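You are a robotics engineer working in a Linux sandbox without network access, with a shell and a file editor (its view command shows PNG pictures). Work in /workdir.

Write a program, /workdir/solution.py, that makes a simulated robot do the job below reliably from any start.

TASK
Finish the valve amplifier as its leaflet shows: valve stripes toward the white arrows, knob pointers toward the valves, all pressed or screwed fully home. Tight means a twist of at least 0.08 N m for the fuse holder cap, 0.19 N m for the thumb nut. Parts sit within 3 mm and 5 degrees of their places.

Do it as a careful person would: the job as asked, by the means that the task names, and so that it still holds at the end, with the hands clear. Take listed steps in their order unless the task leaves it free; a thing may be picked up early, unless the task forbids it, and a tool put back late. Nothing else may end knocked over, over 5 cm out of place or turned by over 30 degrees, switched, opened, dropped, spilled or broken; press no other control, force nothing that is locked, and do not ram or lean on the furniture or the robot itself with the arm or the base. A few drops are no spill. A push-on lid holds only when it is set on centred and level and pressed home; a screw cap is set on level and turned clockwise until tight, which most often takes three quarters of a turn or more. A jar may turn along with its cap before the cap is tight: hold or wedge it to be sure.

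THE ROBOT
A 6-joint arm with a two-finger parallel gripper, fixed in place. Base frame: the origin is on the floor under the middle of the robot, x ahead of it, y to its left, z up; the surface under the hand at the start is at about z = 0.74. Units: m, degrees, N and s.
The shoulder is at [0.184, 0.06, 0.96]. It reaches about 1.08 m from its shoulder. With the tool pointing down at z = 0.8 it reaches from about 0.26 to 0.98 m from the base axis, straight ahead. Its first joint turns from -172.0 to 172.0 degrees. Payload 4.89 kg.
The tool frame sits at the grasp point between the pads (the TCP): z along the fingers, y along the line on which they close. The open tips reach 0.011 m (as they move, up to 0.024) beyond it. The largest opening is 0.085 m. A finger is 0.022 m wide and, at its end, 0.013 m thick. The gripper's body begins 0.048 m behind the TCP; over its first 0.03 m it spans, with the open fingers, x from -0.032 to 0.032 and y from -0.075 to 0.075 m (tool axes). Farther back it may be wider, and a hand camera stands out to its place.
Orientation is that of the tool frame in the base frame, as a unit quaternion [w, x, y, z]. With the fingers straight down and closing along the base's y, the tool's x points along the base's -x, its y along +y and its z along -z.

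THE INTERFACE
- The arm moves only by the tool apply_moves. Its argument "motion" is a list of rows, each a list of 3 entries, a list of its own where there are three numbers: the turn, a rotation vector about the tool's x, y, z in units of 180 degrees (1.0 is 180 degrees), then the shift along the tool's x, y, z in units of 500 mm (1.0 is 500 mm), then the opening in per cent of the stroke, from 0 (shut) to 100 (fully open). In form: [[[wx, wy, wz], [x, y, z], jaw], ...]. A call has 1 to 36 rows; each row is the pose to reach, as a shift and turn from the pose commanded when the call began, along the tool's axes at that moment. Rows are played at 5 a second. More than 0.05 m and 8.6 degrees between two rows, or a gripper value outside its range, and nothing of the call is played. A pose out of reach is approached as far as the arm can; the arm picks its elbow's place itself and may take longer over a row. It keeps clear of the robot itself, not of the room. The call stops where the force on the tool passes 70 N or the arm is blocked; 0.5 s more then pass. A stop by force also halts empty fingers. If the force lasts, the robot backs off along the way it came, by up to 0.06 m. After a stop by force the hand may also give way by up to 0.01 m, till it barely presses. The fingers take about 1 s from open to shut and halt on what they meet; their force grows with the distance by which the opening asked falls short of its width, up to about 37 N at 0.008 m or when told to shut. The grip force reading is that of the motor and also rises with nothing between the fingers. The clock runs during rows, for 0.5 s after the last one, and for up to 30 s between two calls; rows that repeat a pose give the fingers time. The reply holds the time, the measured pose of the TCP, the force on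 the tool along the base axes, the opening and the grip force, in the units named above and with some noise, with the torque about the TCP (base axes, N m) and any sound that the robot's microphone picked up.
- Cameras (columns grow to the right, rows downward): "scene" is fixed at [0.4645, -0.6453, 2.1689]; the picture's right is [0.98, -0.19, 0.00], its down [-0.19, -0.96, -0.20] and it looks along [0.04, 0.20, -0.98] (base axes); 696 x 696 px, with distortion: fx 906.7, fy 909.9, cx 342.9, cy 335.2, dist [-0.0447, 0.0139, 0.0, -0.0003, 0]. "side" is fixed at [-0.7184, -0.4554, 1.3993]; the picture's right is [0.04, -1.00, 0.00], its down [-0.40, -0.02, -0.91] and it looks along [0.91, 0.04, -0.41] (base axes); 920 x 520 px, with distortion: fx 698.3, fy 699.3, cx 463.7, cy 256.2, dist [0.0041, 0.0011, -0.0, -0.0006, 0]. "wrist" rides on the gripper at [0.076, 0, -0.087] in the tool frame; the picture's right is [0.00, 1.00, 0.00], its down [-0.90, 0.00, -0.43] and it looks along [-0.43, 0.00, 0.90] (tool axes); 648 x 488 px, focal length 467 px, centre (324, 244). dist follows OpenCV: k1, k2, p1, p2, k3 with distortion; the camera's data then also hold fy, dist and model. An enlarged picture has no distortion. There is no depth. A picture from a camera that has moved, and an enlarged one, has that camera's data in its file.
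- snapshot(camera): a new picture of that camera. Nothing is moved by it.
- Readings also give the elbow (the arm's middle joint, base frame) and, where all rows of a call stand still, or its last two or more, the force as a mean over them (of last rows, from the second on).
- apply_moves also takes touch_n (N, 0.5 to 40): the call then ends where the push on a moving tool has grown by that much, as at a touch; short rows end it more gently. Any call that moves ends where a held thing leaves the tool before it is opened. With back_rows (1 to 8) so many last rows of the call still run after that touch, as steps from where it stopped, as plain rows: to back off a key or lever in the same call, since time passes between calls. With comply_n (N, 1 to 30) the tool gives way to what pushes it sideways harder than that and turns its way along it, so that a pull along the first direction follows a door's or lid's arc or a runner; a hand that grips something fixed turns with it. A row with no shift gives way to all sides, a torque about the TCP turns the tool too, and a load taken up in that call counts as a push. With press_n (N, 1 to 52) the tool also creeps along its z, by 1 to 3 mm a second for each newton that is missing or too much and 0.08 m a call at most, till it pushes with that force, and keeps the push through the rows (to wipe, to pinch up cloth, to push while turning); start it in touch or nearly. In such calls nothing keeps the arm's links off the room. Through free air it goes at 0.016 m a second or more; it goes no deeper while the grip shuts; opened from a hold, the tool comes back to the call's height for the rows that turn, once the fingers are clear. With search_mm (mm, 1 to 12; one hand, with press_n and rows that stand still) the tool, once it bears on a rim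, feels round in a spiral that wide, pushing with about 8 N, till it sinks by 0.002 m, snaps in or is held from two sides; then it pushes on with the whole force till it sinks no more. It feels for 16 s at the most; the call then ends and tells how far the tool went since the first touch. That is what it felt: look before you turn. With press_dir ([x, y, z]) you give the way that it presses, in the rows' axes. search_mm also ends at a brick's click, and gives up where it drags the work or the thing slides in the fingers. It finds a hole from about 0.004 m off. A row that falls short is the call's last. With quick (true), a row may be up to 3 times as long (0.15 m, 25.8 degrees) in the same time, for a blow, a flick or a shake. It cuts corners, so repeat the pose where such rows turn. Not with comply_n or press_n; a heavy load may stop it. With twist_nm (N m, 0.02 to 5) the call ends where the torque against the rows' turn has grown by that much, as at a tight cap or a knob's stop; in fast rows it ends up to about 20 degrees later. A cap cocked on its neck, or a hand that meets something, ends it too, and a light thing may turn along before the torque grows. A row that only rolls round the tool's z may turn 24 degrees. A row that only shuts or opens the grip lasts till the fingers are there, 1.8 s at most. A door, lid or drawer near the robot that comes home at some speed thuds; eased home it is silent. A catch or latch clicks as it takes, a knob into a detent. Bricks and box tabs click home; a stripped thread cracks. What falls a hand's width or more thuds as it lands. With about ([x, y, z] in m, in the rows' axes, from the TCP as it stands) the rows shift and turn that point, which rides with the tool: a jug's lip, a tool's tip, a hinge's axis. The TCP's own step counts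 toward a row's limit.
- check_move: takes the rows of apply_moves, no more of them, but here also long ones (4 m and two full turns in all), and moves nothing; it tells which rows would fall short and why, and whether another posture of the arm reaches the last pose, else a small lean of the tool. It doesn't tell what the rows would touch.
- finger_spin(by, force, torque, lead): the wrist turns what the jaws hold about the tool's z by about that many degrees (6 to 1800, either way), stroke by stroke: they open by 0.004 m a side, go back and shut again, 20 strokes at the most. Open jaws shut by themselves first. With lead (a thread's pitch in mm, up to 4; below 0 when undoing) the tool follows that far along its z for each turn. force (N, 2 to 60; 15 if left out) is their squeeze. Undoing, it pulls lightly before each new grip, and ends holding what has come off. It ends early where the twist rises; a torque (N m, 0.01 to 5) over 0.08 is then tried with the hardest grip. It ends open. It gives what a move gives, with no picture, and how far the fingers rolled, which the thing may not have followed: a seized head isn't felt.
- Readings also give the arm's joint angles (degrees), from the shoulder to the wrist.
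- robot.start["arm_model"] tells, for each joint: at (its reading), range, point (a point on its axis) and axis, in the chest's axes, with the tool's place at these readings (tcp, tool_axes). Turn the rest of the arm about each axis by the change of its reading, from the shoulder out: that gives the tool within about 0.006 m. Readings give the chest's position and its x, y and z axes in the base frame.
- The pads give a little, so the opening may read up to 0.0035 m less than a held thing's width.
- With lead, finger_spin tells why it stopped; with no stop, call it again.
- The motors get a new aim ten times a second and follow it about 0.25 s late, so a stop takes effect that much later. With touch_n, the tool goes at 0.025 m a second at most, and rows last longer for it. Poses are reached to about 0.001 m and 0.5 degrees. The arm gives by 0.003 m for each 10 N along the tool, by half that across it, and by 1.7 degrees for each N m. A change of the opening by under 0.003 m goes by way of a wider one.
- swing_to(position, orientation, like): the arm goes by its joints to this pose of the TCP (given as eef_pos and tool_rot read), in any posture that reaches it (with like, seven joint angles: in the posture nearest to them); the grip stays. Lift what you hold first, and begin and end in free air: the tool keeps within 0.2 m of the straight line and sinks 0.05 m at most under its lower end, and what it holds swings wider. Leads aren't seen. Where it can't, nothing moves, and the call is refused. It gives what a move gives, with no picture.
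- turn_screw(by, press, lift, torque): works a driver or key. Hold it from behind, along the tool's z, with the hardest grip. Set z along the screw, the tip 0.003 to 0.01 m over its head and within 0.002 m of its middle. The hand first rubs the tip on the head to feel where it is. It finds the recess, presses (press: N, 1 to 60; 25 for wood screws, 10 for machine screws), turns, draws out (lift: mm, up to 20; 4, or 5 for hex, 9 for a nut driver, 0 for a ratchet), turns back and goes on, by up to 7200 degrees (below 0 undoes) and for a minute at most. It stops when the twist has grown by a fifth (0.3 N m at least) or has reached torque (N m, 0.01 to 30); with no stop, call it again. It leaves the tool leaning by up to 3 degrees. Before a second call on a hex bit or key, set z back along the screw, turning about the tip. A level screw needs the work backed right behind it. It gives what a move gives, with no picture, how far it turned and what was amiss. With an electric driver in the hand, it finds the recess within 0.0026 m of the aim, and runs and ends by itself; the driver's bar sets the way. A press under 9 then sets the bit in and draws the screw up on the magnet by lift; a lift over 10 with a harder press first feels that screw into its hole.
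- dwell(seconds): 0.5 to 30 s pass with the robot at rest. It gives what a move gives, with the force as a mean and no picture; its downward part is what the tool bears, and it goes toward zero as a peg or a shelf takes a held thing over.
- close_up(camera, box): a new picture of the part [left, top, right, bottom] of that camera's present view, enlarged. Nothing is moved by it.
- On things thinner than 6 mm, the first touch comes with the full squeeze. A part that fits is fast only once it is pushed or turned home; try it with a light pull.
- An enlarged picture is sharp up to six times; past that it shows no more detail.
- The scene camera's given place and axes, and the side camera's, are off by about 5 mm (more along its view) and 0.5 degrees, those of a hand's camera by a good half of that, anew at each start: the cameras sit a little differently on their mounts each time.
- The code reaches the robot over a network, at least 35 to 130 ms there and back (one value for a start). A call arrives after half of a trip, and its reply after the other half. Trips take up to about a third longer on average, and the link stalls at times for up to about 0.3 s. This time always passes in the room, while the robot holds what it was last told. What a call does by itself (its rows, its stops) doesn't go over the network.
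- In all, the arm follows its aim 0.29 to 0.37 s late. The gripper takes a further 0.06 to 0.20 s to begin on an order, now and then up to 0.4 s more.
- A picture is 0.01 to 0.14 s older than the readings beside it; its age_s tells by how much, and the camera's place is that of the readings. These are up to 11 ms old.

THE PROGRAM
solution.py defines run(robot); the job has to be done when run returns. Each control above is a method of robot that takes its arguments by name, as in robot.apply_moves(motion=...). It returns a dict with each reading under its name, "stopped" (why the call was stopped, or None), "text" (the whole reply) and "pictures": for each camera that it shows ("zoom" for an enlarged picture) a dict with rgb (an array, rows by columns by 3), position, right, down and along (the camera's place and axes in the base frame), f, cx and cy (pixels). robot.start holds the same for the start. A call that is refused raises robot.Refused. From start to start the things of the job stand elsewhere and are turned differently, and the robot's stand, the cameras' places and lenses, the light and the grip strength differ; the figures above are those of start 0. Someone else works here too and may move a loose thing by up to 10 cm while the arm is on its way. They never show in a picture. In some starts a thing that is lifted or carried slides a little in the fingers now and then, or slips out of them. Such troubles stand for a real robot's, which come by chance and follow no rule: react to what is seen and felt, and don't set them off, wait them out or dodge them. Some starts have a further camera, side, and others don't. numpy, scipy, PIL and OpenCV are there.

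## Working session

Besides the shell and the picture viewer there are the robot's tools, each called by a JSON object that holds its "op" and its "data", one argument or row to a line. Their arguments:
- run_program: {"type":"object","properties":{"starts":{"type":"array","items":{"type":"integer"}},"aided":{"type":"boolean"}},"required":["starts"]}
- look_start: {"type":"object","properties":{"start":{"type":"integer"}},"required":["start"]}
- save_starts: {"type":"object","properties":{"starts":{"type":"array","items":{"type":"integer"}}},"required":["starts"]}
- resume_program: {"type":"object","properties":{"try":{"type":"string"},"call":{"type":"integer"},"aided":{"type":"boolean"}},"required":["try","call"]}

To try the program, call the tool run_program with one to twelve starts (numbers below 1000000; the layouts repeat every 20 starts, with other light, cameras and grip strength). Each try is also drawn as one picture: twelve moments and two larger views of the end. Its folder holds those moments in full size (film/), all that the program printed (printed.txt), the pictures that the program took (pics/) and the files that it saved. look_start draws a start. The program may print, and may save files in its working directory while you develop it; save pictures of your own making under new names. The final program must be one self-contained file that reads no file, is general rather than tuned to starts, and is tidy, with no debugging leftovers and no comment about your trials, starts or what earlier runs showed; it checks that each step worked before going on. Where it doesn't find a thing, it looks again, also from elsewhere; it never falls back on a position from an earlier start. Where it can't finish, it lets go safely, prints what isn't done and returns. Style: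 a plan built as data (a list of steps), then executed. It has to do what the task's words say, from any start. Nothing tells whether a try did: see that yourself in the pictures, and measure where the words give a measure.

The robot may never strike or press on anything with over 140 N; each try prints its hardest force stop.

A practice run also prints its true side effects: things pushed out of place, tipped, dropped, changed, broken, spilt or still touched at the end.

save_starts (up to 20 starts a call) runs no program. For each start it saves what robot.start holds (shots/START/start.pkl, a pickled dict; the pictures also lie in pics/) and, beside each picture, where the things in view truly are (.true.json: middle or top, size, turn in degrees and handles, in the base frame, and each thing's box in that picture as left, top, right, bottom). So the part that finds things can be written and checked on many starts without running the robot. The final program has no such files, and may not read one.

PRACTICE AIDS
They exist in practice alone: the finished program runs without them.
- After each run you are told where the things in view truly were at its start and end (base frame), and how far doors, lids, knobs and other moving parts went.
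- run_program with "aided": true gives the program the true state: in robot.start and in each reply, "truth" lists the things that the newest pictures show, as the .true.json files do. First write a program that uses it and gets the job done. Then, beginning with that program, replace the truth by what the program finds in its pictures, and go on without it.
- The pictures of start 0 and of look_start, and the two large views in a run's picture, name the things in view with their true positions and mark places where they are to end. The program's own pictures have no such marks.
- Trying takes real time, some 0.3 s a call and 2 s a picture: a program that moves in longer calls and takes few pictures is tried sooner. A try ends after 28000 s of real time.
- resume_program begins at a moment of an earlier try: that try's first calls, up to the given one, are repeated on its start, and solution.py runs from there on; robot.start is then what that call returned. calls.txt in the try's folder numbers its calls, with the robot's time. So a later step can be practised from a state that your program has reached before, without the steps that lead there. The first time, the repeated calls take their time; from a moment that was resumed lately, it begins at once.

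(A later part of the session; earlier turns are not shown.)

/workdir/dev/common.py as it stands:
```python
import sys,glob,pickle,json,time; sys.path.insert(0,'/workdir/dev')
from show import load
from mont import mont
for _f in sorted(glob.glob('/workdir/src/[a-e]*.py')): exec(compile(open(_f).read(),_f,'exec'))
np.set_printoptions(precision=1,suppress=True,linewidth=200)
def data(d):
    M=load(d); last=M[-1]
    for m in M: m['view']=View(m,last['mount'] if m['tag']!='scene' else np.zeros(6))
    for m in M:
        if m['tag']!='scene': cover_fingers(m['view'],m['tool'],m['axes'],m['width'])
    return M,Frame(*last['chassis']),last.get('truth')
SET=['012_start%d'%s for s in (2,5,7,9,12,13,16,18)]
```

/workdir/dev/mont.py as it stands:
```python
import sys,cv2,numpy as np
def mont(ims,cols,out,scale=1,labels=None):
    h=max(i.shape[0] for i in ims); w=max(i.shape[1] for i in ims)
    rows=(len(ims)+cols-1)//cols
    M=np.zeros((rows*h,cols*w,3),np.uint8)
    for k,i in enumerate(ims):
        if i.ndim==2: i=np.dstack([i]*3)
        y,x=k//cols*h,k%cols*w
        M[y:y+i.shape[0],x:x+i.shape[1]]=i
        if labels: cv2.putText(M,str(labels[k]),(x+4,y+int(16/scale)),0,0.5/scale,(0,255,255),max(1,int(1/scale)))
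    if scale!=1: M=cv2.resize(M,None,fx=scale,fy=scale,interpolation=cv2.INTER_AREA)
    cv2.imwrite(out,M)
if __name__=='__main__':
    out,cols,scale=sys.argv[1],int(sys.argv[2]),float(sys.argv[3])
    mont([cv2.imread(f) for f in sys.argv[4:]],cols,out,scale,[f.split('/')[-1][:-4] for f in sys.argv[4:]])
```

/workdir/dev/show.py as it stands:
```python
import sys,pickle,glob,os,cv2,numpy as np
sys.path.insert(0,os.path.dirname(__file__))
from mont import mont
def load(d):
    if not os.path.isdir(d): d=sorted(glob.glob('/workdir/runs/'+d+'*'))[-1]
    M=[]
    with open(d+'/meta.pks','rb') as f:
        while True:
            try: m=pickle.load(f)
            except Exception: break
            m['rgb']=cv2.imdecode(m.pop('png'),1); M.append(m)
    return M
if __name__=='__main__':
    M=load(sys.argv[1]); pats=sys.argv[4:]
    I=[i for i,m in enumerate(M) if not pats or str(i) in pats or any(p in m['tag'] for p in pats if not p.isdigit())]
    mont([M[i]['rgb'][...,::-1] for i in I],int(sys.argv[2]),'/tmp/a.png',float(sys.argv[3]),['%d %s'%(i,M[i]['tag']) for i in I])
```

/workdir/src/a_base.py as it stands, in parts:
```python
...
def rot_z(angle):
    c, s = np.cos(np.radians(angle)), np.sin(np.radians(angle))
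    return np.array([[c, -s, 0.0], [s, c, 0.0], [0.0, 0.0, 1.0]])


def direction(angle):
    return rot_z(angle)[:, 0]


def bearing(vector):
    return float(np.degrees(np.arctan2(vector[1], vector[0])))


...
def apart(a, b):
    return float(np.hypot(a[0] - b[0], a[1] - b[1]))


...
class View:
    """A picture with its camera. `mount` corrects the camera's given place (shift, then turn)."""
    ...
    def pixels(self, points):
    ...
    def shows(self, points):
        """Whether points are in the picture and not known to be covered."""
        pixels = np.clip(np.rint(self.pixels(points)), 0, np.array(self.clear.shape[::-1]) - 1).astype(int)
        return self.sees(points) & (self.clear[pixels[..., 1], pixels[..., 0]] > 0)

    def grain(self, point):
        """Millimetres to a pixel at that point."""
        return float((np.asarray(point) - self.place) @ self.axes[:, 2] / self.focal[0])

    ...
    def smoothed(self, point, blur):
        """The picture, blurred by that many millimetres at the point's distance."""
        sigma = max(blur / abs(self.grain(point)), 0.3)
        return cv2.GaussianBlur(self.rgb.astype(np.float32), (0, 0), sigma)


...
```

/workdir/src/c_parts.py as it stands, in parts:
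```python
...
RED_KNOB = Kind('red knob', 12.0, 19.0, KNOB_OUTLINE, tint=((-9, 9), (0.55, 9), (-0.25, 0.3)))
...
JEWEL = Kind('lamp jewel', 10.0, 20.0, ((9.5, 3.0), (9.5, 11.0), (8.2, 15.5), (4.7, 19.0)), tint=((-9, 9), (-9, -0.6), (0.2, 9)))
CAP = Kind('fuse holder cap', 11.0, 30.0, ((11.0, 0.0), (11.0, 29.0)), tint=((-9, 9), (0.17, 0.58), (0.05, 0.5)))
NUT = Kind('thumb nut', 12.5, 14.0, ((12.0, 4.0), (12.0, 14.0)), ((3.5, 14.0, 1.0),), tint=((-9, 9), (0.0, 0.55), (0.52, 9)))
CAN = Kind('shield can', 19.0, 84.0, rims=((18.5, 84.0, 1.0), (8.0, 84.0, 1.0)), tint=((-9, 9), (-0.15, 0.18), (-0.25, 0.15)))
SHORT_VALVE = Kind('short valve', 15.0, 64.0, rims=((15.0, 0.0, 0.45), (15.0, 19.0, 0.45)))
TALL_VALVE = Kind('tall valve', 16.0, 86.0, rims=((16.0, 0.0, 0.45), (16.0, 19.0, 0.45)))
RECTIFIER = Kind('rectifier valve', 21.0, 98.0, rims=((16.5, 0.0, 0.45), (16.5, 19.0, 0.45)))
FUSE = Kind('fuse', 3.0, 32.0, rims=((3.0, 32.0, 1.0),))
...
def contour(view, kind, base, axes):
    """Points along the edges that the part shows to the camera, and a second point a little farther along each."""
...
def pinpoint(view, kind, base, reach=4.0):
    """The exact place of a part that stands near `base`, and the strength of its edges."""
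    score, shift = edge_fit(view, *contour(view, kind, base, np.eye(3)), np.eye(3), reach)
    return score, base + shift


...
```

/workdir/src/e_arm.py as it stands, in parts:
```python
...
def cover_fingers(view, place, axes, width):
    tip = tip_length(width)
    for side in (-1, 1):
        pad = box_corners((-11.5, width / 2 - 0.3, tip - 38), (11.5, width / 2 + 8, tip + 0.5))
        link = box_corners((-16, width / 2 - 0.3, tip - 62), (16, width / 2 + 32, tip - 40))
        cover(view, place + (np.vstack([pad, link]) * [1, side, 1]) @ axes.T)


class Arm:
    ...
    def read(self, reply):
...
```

```bash
cd /workdir; grep -v "^  #" runs/013_start7/log.txt | grep -E "^  \*|^==" | cut -c1-170; tail -32 runs/013_start7/log.txt | cut -c1-170 | head -18
```

```text
  * rack 0.76 0.83
  * short valve [   6.3   17.9    0.2 -101.6]
  * tall valve [  0.   47.4   9.3 -28.2]
  * short valve [  2.4 -23.    9.7 -19.5]
  * rectifier valve [ 4.7 29.8  1.8 31.8]
  * tall valve [ 8.5 10.6  8.3  7.8]
  * red knob [(0.88, array([316.,  18.])), (0.85, array([272., -94.]))]
  * black knob [(0.87, array([252.,  -7.])), (0.83, array([347., -49.]))]
  * lamp jewel [(0.93, array([230.,  56.]))]
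  * fuse holder cap [(0.83, array([314.,  64.]))]
  * thumb nut [(0.91, array([366.,  50.])), (0.9, array([232., 120.]))]
  * shield can [(1.0, array([295., 112.])), (0.98, array([259., 177.]))]
== short valve
  * way 5.69 -36.94
  * inspect short valve 0.63 [-1.1  1.3  0. ] | truth [0.1 0.1] top -0.1 yaw -122.0 tilt 0
  * mark 0.56 145.75 151.30
  * hold short valve 0.57 [ -0.   -0.2 -52. ] [-0.3 -0.1  0. ] | truth [ 0.1 -0.3] top -0.1 yaw -122.0 tilt 0
  * mark 0.66 -122.07 -120.37
  * panel 0.73 [ 0.2 -0.1  0. ]
  * hold short valve 0.58 [ -0.3  -0.3 -52. ] [ 1.3  0.  -2.8] | truth [1.2 0.7] top 2.5 yaw -142.0 tilt 0
  * mark 0.58 -120.55 -122.07
  * room [3.6] -59.45
  * pushed short valve [-0.4 -0.7 -0.1] heard: snap
  * inspect short valve 0.55 [-0.3 -0.2  0. ] | truth [-0.1 -0.4] top 0.4 yaw -144.0 tilt 2
  * mark 0.17 125.69 None
== short valve
  * way 6.53 35.71
  * inspect short valve 0.58 [-0.4  1.1  0. ] | truth [-0.5  0.6] top -0.1 yaw -157.0 tilt 0
  * mark 0.58 112.11 113.94
  * hold short valve 0.56 [ -0.3   0.1 -52.7] [-0.2 -0.3  0. ] | truth [-0.2 -0.2] top -0.1 yaw -157.0 tilt 0
  * mark 0.61 134.79 133.31
  * panel 0.75 [-0. -0.  0.]
  * hold short valve 0.55 [ -0.5  -0.2 -52.7] [-0.5 -0.  -1.8] | truth [-0.1 -0.1] top 2.3 yaw -147.0 tilt 0
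  * mark 0.55 134.31 134.79
  * room [8.2] 45.69
  * pushed short valve [ 0.2  0.5 -0.5] heard: snap
  * inspect short valve 0.58 [0.2 0.2 0. ] | truth [-0.1  0.6] top -0.6 yaw -146.0 tilt 0
  * mark 0.56 123.83 None
== tall valve
  * way 10.83 -63.00
  * inspect tall valve 0.63 [-1.   0.6  0. ] | truth [0.5 0.5] top -0.1 yaw -162.0 tilt 0
  * mark 0.61 109.38 105.24
  * hold tall valve 0.55 [  0.4  -0.6 -72.8] [ 0.  1. -0.] | truth [-0.3  1. ] top -0.1 yaw -161.0 tilt 0
  * mark 0.66 -128.61 -130.88
  * panel 0.74 [-0.1 -0.1  0. ]
  * hold tall valve 0.64 [  0.4   0.4 -72.8] [-0.6 -0.   0.7] | truth [0.3 0.9] top -0.4 yaw -150.0 tilt 0
  * mark 0.48 -132.78 -128.61
  * room [12.2] -47.22
  * pushed tall valve [-0.3 -0.8 -0.4] heard: snap
  * inspect tall valve 0.67 [-0.1  0.1  0. ] | truth [-0.4  0.2] top -0.6 yaw -145.0 tilt 0
  * mark 0.65 125.97 None
== tall valve
  * way 9.30 -29.18
  * inspect tall valve 0.58 [-0.5 -0.2  0. ] | truth [-0.4  1.4] top -0.1 yaw -127.0 tilt 0
  * mark 0.61 146.44 144.05
  * hold tall valve 0.52 [ -0.    0.  -73.8] [0.5 0.7 0. ] | truth [-0.2  1.8] top -0.1 yaw -126.0 tilt 0
  * mark 0.51 -125.15 -127.70
  * panel 0.74 [0. 0. 0.]
  * hold tall valve 0.56 [  0.5   0.8 -73.8] [-0.  -0.  -3.3] | truth [-0.1  2.6] top 3.1 yaw -152.0 tilt 0
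  * mark 0.23 -121.01 -125.15
  * room [14.5] -58.99
  * pushed tall valve [-0.  -1.2 -0.3] heard: snap
  * inspect tall valve 0.67 [-0.2  0.4  0. ] | truth [0.3 1.4] top 0.4 yaw -156.0 tilt 1
  * mark 0.59 114.43 None
== rectifier valve
  * way 8.50 -25.06
  * inspect rectifier valve 0.51 [-0.5  1.1  0. ] | truth [0.1 0.3] top -0.1 yaw -107.0 tilt 0
  * mark 0.00 32.82 163.18
  * hold rectifier valve 0.55 [ -0.2   0.2 -66.5] [ 0.4  0.6 -0. ] | truth [-0.6  0.6] top -0.1 yaw -107.0 tilt 0
  * mark 0.02 120.27 -115.01
  * panel 0.73 [0.  0.3 0. ]
  * hold rectifier valve 0.51 [  0.2   0.8 -66.5] [-0.6  0.   1.2] | truth [-0.4  0.3] top -1.1 yaw -146.0 tilt 0
  * mark 0.04 127.95 -115.01
  * room [8.5] -64.99
  * pushed rectifier valve [-0.6 -0.3 -0.3] heard: snap
  * inspect rectifier valve 0.38 [1.  2.6 0. ] | truth [-1.5 -2.3] top -0.6 yaw -147.0 tilt 0
  * mark 0.02 84.86 None
== shield can
  * inspect shield can 0.42 [0.1 0.6 0. ] | truth [0.1 0.7] top -0.1 yaw -128.0 tilt 0
  * way 30.88 0.00
  * inspect shield can 0.38 [0.8 0.1 0. ] | truth [-0.7  0.6] top -0.1 yaw -128.0 tilt 0
  * hold shield can 0.48 [  0.2   0.6 -80.5] [-0.8 -0.5  0. ] | truth [0.1 0.2] top -0.1 yaw -128.0 tilt 0
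  * panel 0.44 [-0.1 -0.5  0. ]
  * hold shield can 0.66 [ -0.5   0.1 -80.5] [ 0.8 -0.  -1.3] | truth [0.1 0.8] top 0.8 yaw 142.0 tilt 0
  * room [9.] -90.00
  * pushed shield can [0.  0.6 0.2] heard: snap
  * inspect shield can 0.65 [-0.3  0.6  0. ] | truth [-0.2 -0.3] top -0.1 yaw 142.0 tilt 0
== shield can
  * inspect shield can 0.41 [0.2 0.9 0. ] | truth [-0.2  0.8] top -0.1 yaw -138.0 tilt 0
  * way 28.00 0.00
  * inspect shield can 0.39 [-0.3  0.5  0. ] | truth [0.  0.3] top -0.1 yaw -138.0 tilt 0
  * hold shield can 0.47 [ -0.5  -0.2 -81.2] [-0.1  0.1  0. ] | truth [-0.   0.1] top -0.1 yaw -138.0 tilt 0
  * panel 0.74 [-0.  -0.1  0. ]
  * hold shield can 0.56 [ -0.6  -0.1 -81.2] [ 0.7 -0.  -0.8] | truth [0.9 0.9] top 1.3 yaw 167.0 tilt 0
  * room [9.6] -55.00
  * pushed shield can [-0.2  0.9  0.1] heard: snap
  * inspect shield can 0.57 [-0.1  0.5  0. ] | truth [0.2 0.4] top -0.1 yaw 167.0 tilt 0
== red knob
  * inspect red knob 0.47 [ 2.1 -0.3  0. ] | truth [-0.5  0.1] top -0.1 yaw -93.0 tilt 0
  * mark 1.11 356.13 None
  * way 6.07 37.90
  * inspect red knob 0.49 [-0.6  0.4  0. ] | truth [ 0.2 -0.3] top -0.1 yaw -93.0 tilt 0
  * mark 1.16 355.35 356.13
  * hold red knob 0.53 [ -0.3   0.2 -30.9] [-0.  -0.7 -0. ] | truth [0.4 0.3] top -0.1 yaw -94.0 tilt 0
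  * mark 0.86 16.96 14.24
  * panel 0.74 [-0.  -0.3  0. ]
  * hold red knob 0.54 [ -0.3  -0.5 -30.9] [ 3.4 -0.  -3.8] | truth [-0.5  2.5] top 4.3 yaw -149.0 tilt 0
  * mark 0.46 20.93 16.96
  * room [6.8] -20.93
  * pushed red knob [-0.6  0.5 -0.5] heard: snap
  * inspect red knob 0.51 [0.2 1.  0. ] | truth [-0.1 -0.6] top -0.6 yaw -153.0 tilt 0
  * mark 0.93 293.50 None
== black knob
  * inspect black knob 0.46 [-1.   0.9  0. ] | truth [-0.4 -0.3] top -0.1 yaw -161.0 tilt 0
  * mark 1.19 286.99 None
  * way 2.71 -31.24
  * inspect black knob 0.03 [3.5 0.8 0. ]
  * mark 0.01 101.78 286.99
  * inspect black knob 0.46 [-1.   0.9  0. ] | truth [-0.4 -0.3] top -0.1 yaw -161.0 tilt 0
  * mark 1.19 286.99 None
  * way 2.71 -31.24
travel<go<grasp t 412.4 [347.8 -51.3  53.8] h -31.3 F [-0.1 -0.1  0.1] Tz 0.01 w 36.0 0.1 
  # picture 59 look_at<inspect<grasp<take
  * inspect black knob 0.03 [3.5 0.8 0. ]
  * mark 0.01 101.78 286.99
settle<grasp<take t 413.5 [344.7 -49.8  53.8] h -31.3 F [0.3 0.1 0.5] Tz 0.04 w 36.0 0.0 
settle<grasp<take t 414.4 [345.2 -49.4  54.1] h -31.3 F [0.1 0.4 0.3] Tz -0.01 w 36.0 0.0 
settle<grasp<take t 415.3 [344.5 -48.7  54.1] h -31.3 F [ 0.2  0.3 -0.4] Tz 0.03 w 36.0 0.0 
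feel<grasp<take t 417.4 [342.5 -49.4  30.1] h -31.3 F [-0.1  0.2 -0.7] Tz -0.01 w 36.0 0.0 
settle<grasp<take t 418.3 [343.5 -49.8  31. ] h -31.3 F [0.1 1.  0. ] Tz 0.0 w 36.0 0.1 
settle<grasp<take t 419.2 [344.4 -48.4  31.3] h -31.3 F [0.4 0.7 0.3] Tz 0.02 w 36.0 0.0 
settle<grasp<take t 420.1 [344.8 -49.   31.1] h -31.3 F [-0.1  1.   0.3] Tz 0.02 w 36.0 0.0 
settle<grasp<take t 421.0 [344.  -48.3  31.2] h -31.3 F [-0.2  0.3 -0.6] Tz 0.01 w 36.0 0.0 
settle<grasp<take t 421.9 [344.  -48.3  31.2] h -31.3 F [-0.6  0.1 -0.4] Tz -0.01 w 36.0 0.1 
settle<grasp<take t 422.8 [344.  -48.3  31.2] h -31.3 F [ 0.2  0.1 -0.4] Tz 0.0 w 36.0 0.0 
set_jaw<grasp<take t 424.5 [344.  -48.3  31.2] h -31.3 F [ 0.7  0.6 -0.7] Tz 0.0 w 0.0 18.5 
```

```bash
cd /workdir; python3 dev/show.py 013_start7 6 0.5 $(seq 14 37)
```

```text
(no output)
```

View /tmp/a.png

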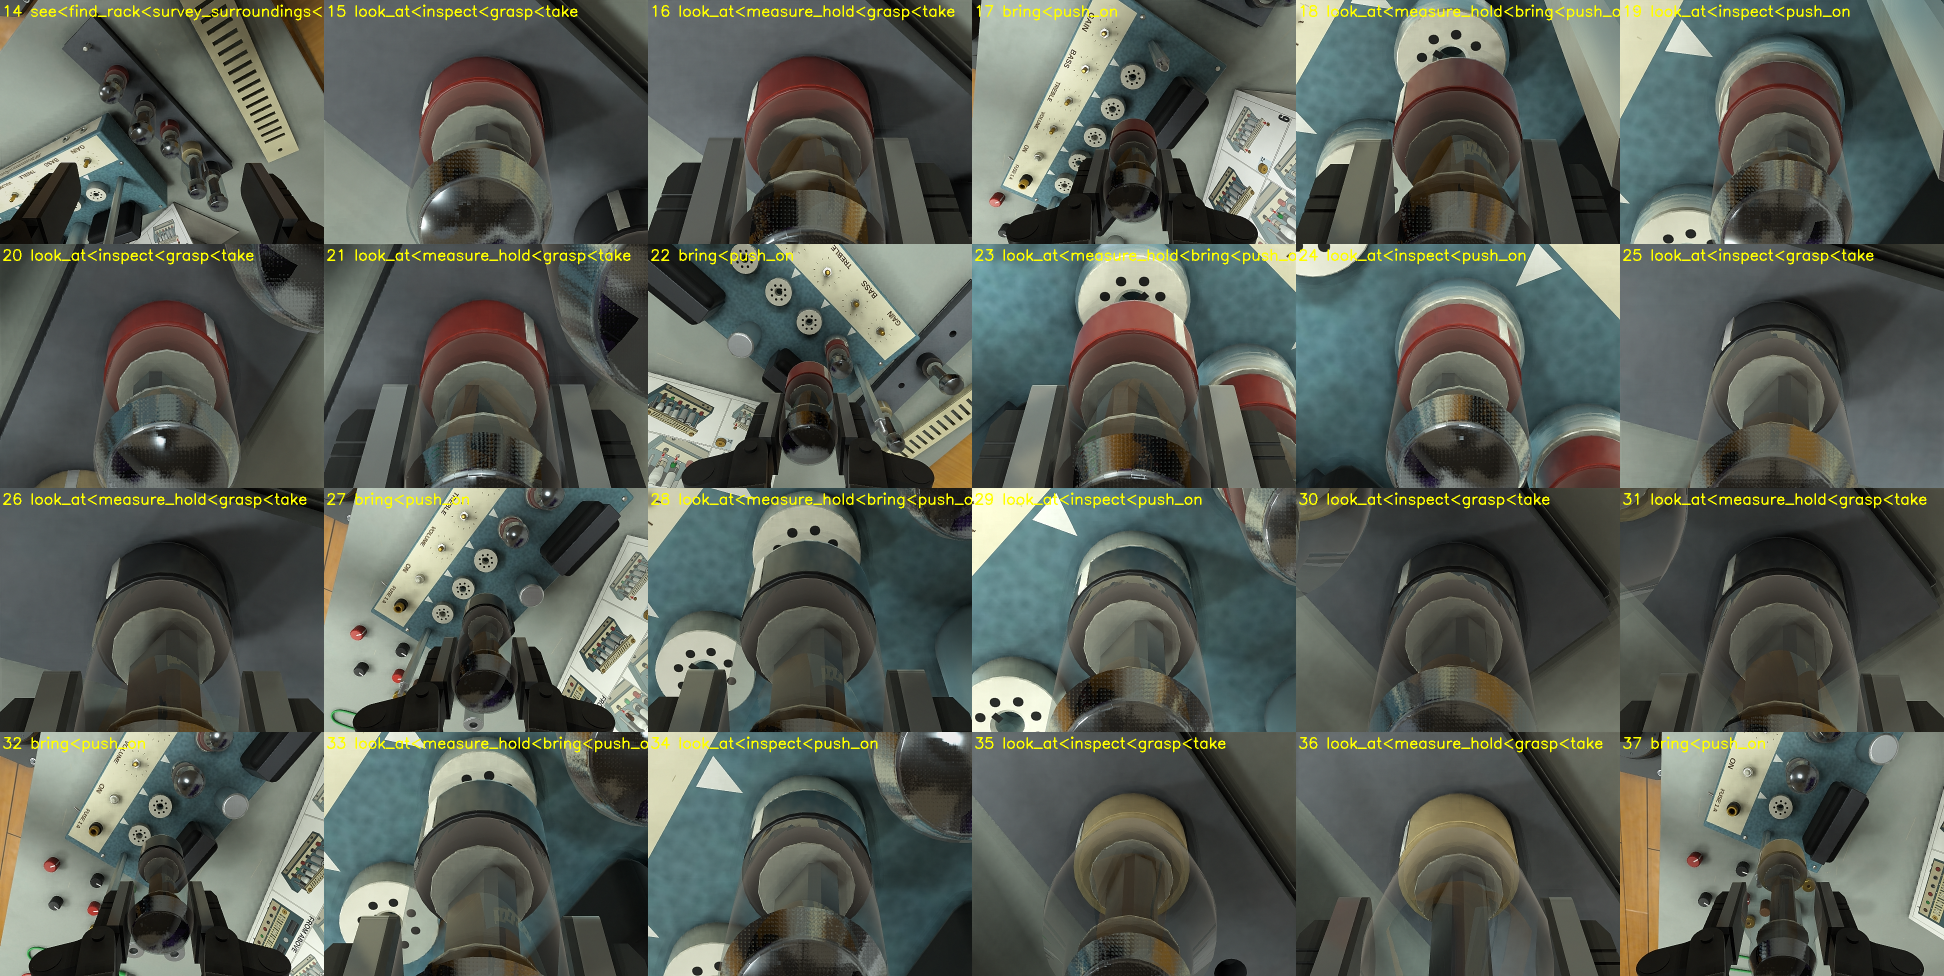

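```bash
cd /workdir; cat > dev/rims.py <<'E'
exec(open('/workdir/dev/common.py').read())
KINDS={'short preamp valve':SHORT_VALVE,'tall power valve':TALL_VALVE,'bulbous rectifier valve':RECTIFIER,'valve shield can':CAN,'pointer knob':RED_KNOB,'lamp jewel':JEWEL,'fuse':FUSE,'fuse holder cap':CAP,'thumb nut':NUT}
def samples(runs, tags=('inspect','measure_hold')):
    out=[]
    for r in runs:
        for i,m in enumerate(load(r)):
            if not any(t in m['tag'] for t in tags) or not m['truth']: continue
            v=View(m,m['mount']); cover_fingers(v,m['tool'],m['axes'],m['width'])
            best=None
            for t in m['truth']:
                if t['name'] in KINDS:
                    k=KINDS[t['name']]; base=np.array([*(np.array(t['centre'][:2])*1000-m['bias'][:2]), t['foot_top_z'][1]*1000-k.height])
                    d=apart(base,m['tool'])-0.01*t['foot_top_z'][1]*1000
                    if apart(base,m['tool'])<10 and (best is None or d<best[0]): best=(d,k,base,t)
            if best: out.append(dict(run=r,i=i,view=v,kind=best[1],base=best[2],truth=best[3],tag=m['tag'],m=m))
    return out
def ringmap(s, R, Z, arc=80, blur=0.15):
    v,base=s['view'],s['base']
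    image=np.log(v.smoothed(base,blur)+10); facing=bearing(v.place-base); ang=np.radians(facing+np.linspace(-arc,arc,41))
    r,z=np.meshgrid(R,Z)
    def pts(a): return base+np.stack(np.broadcast_arrays(r[...,None]*np.cos(a),r[...,None]*np.sin(a),z[...,None]),-1).reshape(-1,41,3)
    p=pts(ang); px=v.pixels(p); al=v.pixels(pts(ang+0.01))-px; n=al[...,::-1]*[1,-1]/np.linalg.norm(al,axis=-1,keepdims=True)
    g=0.25/v.grain(base)
    a,b=(cv2.remap(image,*np.moveaxis((px+sd*g*n).astype(np.float32),-1,0),cv2.INTER_LINEAR) for sd in (-1,1))
    c=np.sqrt(((a-b)**2).mean(-1)); w=v.shows(p)
    return (((c/(c+0.2))*w).sum(1)/(w.sum(1)+3)).reshape(r.shape)
E
cat > /tmp/t.py <<'E'
exec(open('/workdir/dev/rims.py').read())
S=samples(['013_start3','013_start5','013_start7','013_start12'])
ims=[];lab=[]
for kind in (SHORT_VALVE,TALL_VALVE,RECTIFIER):
  for tag in ('inspect<grasp','measure_hold<bring'):
    s=[s for s in S if s['kind'] is kind and tag in s['tag']][0]
    im=s['view'].rgb.copy(); im=np.clip(im*1.4,0,255).astype(np.uint8)
    for p in s['view'].pixels(contour(s['view'],kind,s['base'],np.eye(3))[0]): cv2.circle(im,(int(p[0]),int(p[1])),1,(0,255,0),-1)
    ims.append(im[...,::-1]); lab.append(kind.name)
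mont(ims,3,'/tmp/a.png',1,lab)
E
python3 /tmp/t.py
```

```text
(no output)
```

View /tmp/a.png

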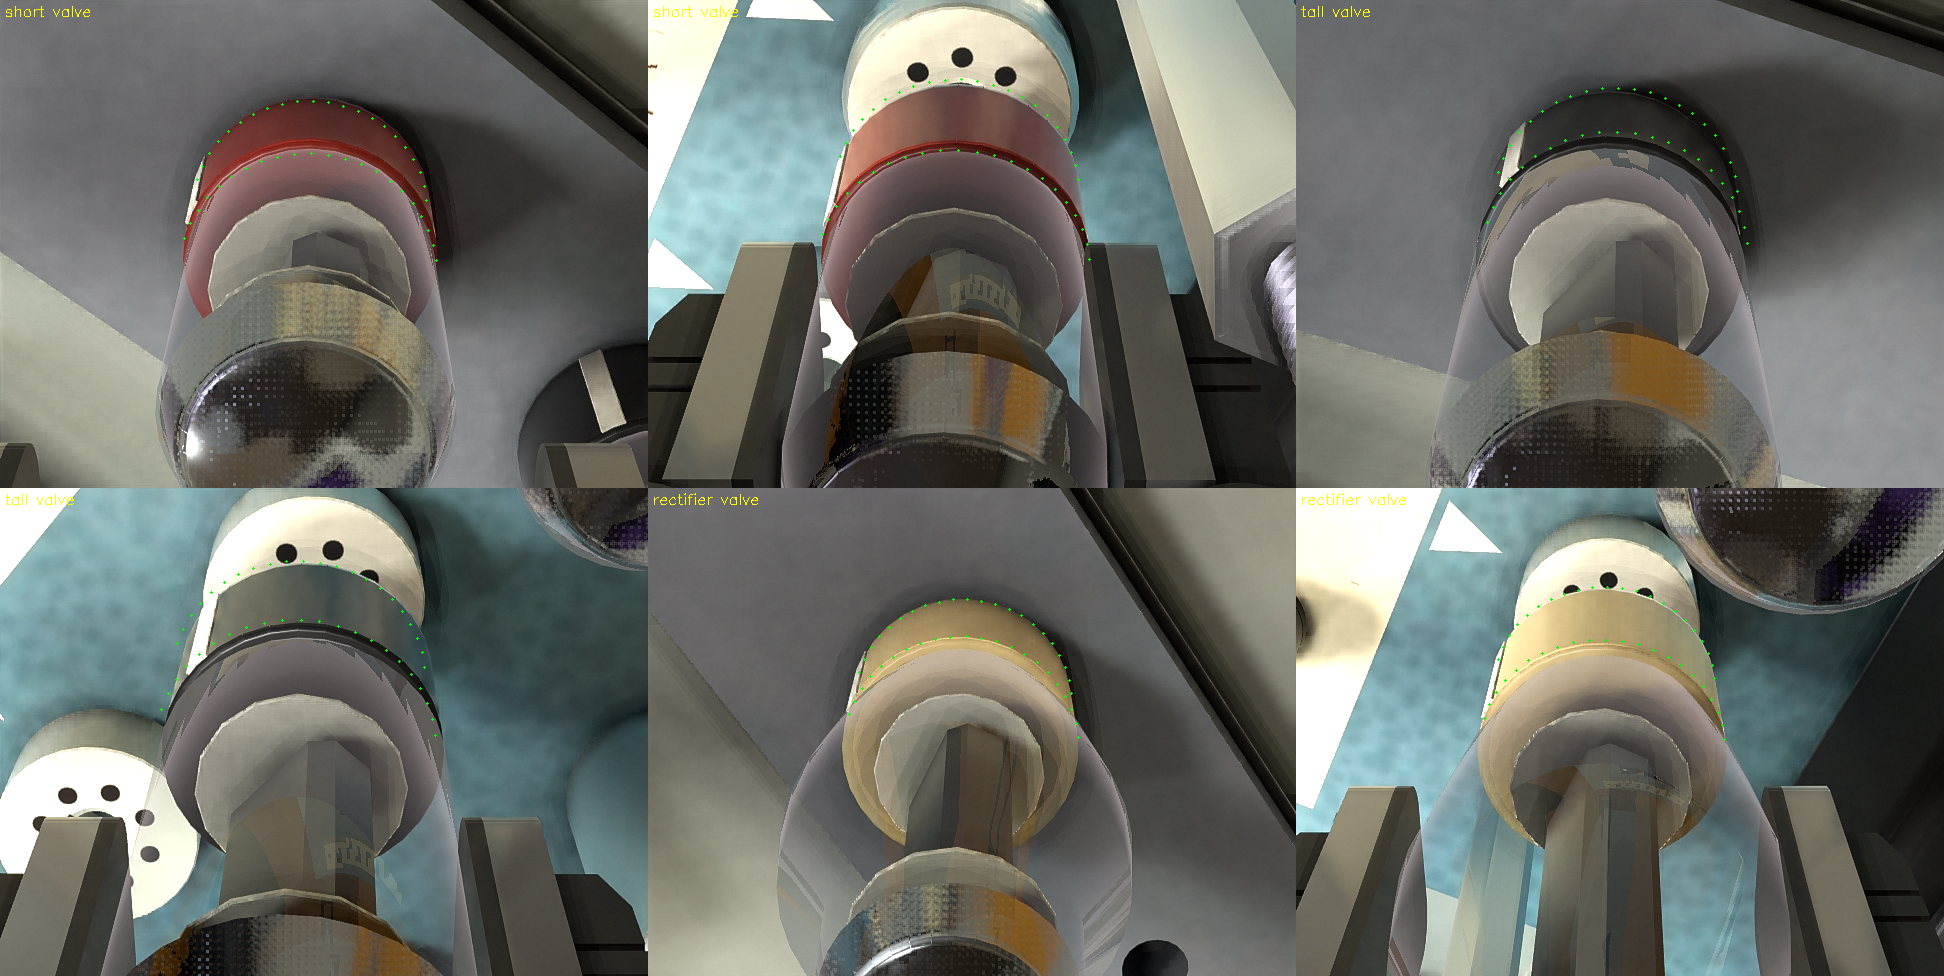

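```bash
cd /workdir; cat > /tmp/t.py <<'E'
exec(open('/workdir/dev/rims.py').read())
S=samples(['013_start3','013_start5','013_start7','013_start12'])
pickle.dump(None,open('/tmp/x','wb'))
# first: mica disc by sample-wise fit, then joint refinement
def fitrim(ss, model, free):
    pass
ims=[];lab=[]
for kind in (SHORT_VALVE,TALL_VALVE,RECTIFIER):
    ss=[s for s in S if s['kind'] is kind and s['truth']['tilt']==0]
    R=np.arange(8,18,0.1); Z=np.arange(-4,34,0.2)
    m=np.mean([ringmap(s,R,Z,arc=100,blur=0.3) for s in ss],0)
    pk=(m==ndimage.maximum_filter(m,(15,9)))&(m>0.6*m.max())
    print(kind.name,len(ss),[(round(R[c],1),round(Z[r],1),round(float(m[r,c]),2)) for r,c in zip(*np.nonzero(pk))])
    ims.append(cv2.resize(cv2.applyColorMap(np.clip(m/m.max()*255,0,255).astype(np.uint8)[::-1],cv2.COLORMAP_TURBO),None,fx=3,fy=3)); lab.append(kind.name)
mont(ims,3,'/tmp/a.png',1,lab)
E
python3 /tmp/t.py | sed 's/np.float64//g'
```

```text
short valve 30 [((15.0), (1.8), 0.42), ((14.6), (17.8), 0.43), ((11.6), (25.2), 0.36), ((13.9), (30.6), 0.31)]
tall valve 26 [((14.9), (-2.2), 0.37), ((12.2), (12.2), 0.32), ((15.8), (23.4), 0.41), ((11.5), (29.2), 0.39)]
rectifier valve 16 [((16.8), (2.4), 0.42), ((16.6), (20.4), 0.28), ((11.4), (29.0), 0.35)]
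```

View /tmp/a.png

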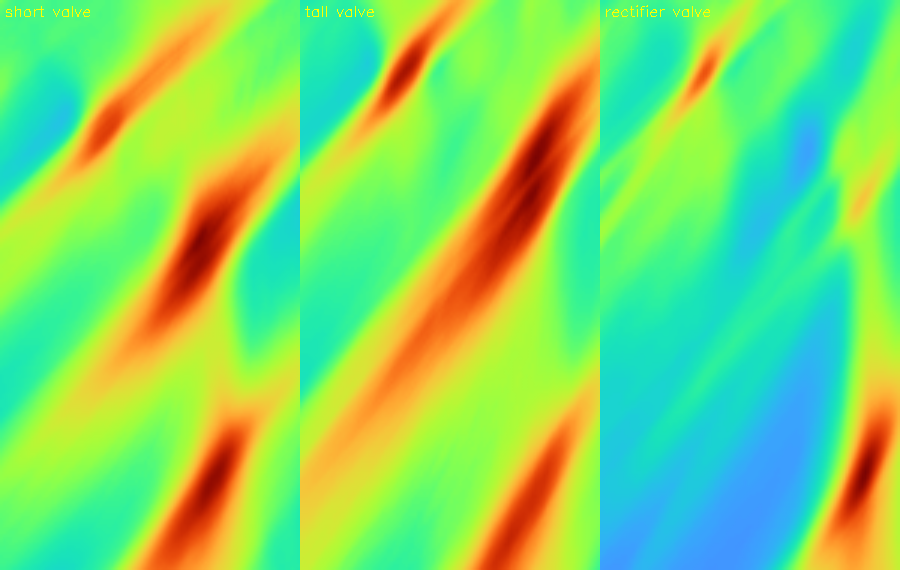

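```bash
cd /workdir; cat > /tmp/t.py <<'E'
exec(open('/workdir/dev/rims.py').read())
S=samples(['013_start3','013_start5','013_start7','013_start12'])
init={SHORT_VALVE:[(14.6,0.5,.45),(14.7,18,.5),(11.6,25.2,.65)],TALL_VALVE:[(15.2,0,.45),(15.6,22,.5),(11.5,29.2,.7)],RECTIFIER:[(16.5,1,.45),(16.6,20.4,.5),(11.4,29,.7)]}
ims=[];lab=[]
for kind,rims in init.items():
    ss=[s for s in S if s['kind'] is kind and s['truth']['tilt']==0]
    for s in ss: s['true']=s['base'].copy()
    for it in range(3):
        kind.rims=rims
        res=[]
        for s in ss:
            sc,s['base']=pinpoint(s['view'],kind,s['true'],1.5)
            res.append([sc,*((s['base']-s['true'])@rot_z(bearing(s['view'].place-s['base'])))[:2]])
        res=np.array(res); 
        for s in ss: s['base']=s['base']-direction(bearing(s['view'].place-s['base']))*res[:,1].mean()
        new=[]
        for r,z,share in rims:
            R=r+np.arange(-1.0,1.01,0.05); Z=z+np.arange(-3,3.01,0.1)
            m=np.mean([ringmap(s,R,Z,arc=180*share,blur=0.15) for s in ss],0)
            a,b=np.unravel_index(m.argmax(),m.shape); new.append((round(float(R[b]),2),round(float(Z[a]),2),share))
        print(kind.name,rims,'score %.2f'%res[:,0].mean(),'mean',np.round(res[:,1:].mean(0)*10),'sd',np.round(res[:,1:].std(0)*10), flush=True)
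        rims=new
    R=np.arange(8,18,0.1); Z=np.arange(-4,34,0.2)
    m=np.mean([ringmap(s,R,Z,arc=100,blur=0.15) for s in ss],0)
    pk=(m==ndimage.maximum_filter(m,(9,5)))&(m>0.5*m.max())
    print(kind.name,rims,[(round(R[c],1),round(Z[r],1),round(float(m[r,c]),2)) for r,c in zip(*np.nonzero(pk))])
    ims.append(cv2.resize(cv2.applyColorMap(np.clip(m/m.max()*255,0,255).astype(np.uint8)[::-1],cv2.COLORMAP_TURBO),None,fx=3,fy=3)); lab.append(kind.name)
mont(ims,3,'/tmp/a.png',1,lab)
E
python3 /tmp/t.py | sed 's/np.float64//g'
```

```text
short valve [(14.6, 0.5, 0.45), (14.7, 18, 0.5), (11.6, 25.2, 0.65)] score 0.59 mean [-1.  0.] sd [5. 4.]
short valve [(15.05, 1.8, 0.45), (14.9, 16.6, 0.5), (11.45, 25.3, 0.65)] score 0.62 mean [ 0. -0.] sd [5. 4.]
short valve [(15.0, 1.7, 0.45), (14.95, 16.8, 0.5), (11.4, 25.2, 0.65)] score 0.62 mean [ 1. -0.] sd [5. 4.]
short valve [(15.0, 1.7, 0.45), (14.95, 16.8, 0.5), (11.4, 25.2, 0.65)] [((15.1), (2.0), 0.55), ((14.9), (16.6), 0.56), ((14.3), (18.0), 0.53), ((15.0), (19.4), 0.49), ((11.4), (25.2), 0.64), ((13.4), (30.0), 0.35), ((14.6), (31.0), 0.34)]
tall valve [(15.2, 0, 0.45), (15.6, 22, 0.5), (11.5, 29.2, 0.7)] score 0.59 mean [1. 0.] sd [3. 4.]
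tall valve [(16.0, 1.6, 0.45), (15.95, 20.4, 0.5), (11.45, 29.2, 0.7)] score 0.65 mean [ 0. -0.] sd [3. 4.]
tall valve [(16.0, 1.5, 0.45), (15.95, 20.4, 0.5), (11.45, 29.2, 0.7)] score 0.65 mean [ 0. -0.] sd [3. 4.]
tall valve [(16.0, 1.5, 0.45), (15.95, 20.4, 0.5), (11.45, 29.2, 0.7)] [((15.2), (-1.2), 0.45), ((16.0), (1.6), 0.49), ((9.8), (5.6), 0.34), ((11.0), (8.6), 0.36), ((11.7), (11.8), 0.35), ((13.9), (15.4), 0.42), ((16.0), (20.6), 0.59), ((15.5), (21.0), 0.5), ((15.8), (24.2), 0.54), ((17.3), (25.2), 0.36), ((17.3), (27.4), 0.37), ((11.4), (29.0), 0.66)]
rectifier valve [(16.5, 1, 0.45), (16.6, 20.4, 0.5), (11.4, 29, 0.7)] score 0.52 mean [-0. -0.] sd [2. 4.]
rectifier valve [(16.7, 1.9, 0.45), (16.55, 20.5, 0.5), (11.45, 29.1, 0.7)] score 0.52 mean [ 0. -0.] sd [2. 4.]
rectifier valve [(16.7, 1.9, 0.45), (16.55, 20.5, 0.5), (11.45, 29.1, 0.7)] score 0.52 mean [ 0. -0.] sd [2. 4.]
rectifier valve [(16.7, 1.9, 0.45), (16.55, 20.5, 0.5), (11.45, 29.1, 0.7)] [((16.7), (2.0), 0.52), ((16.5), (20.4), 0.39), ((11.4), (29.0), 0.55)]
```

```bash
cd /workdir; python3 - <<'E'
p='src/c_parts.py'; s=open(p).read()
s=s.replace("rims=((15.0, 0.0, 0.45), (15.0, 19.0, 0.45)))","rims=((15.0, 1.7, 0.45), (14.95, 16.7, 0.5), (11.45, 25.2, 0.65)))")
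s=s.replace("rims=((16.0, 0.0, 0.45), (16.0, 19.0, 0.45)))","rims=((16.0, 1.5, 0.45), (15.95, 20.4, 0.5), (11.45, 29.1, 0.7)))")
s=s.replace("rims=((16.5, 0.0, 0.45), (16.5, 19.0, 0.45)))","rims=((16.6, 1.7, 0.45), (16.55, 20.4, 0.5), (11.45, 29.1, 0.7)))")
open(p,'w').write(s)
E
cat > /tmp/t.py <<'E'
exec(open('/workdir/dev/rims.py').read())
S=samples(['013_start3','013_start12'])
ims=[];lab=[]
for kind in (CAN,RED_KNOB,JEWEL,FUSE):
  for tag in ('inspect<grasp','measure_hold<grasp','measure_hold<bring','inspect<push'):
    ss=[s for s in S if s['kind'] is kind and tag in s['tag']]
    if not ss: ims.append(np.zeros((10,10,3),np.uint8)); lab.append(''); continue
    s=ss[-1 if tag[0]=='i' else 0]
    im=s['view'].rgb.copy(); im=np.clip(im*1.2,0,255).astype(np.uint8)
    for p in s['view'].pixels(contour(s['view'],kind,s['base'],np.eye(3))[0]): cv2.circle(im,(int(p[0]),int(p[1])),1,(0,255,255),-1)
    ims.append(im[...,::-1]); lab.append(kind.name+' '+tag)
mont(ims,4,'/tmp/a.png',0.75,lab)
E
python3 /tmp/t.py
```

```text
(no output)
```

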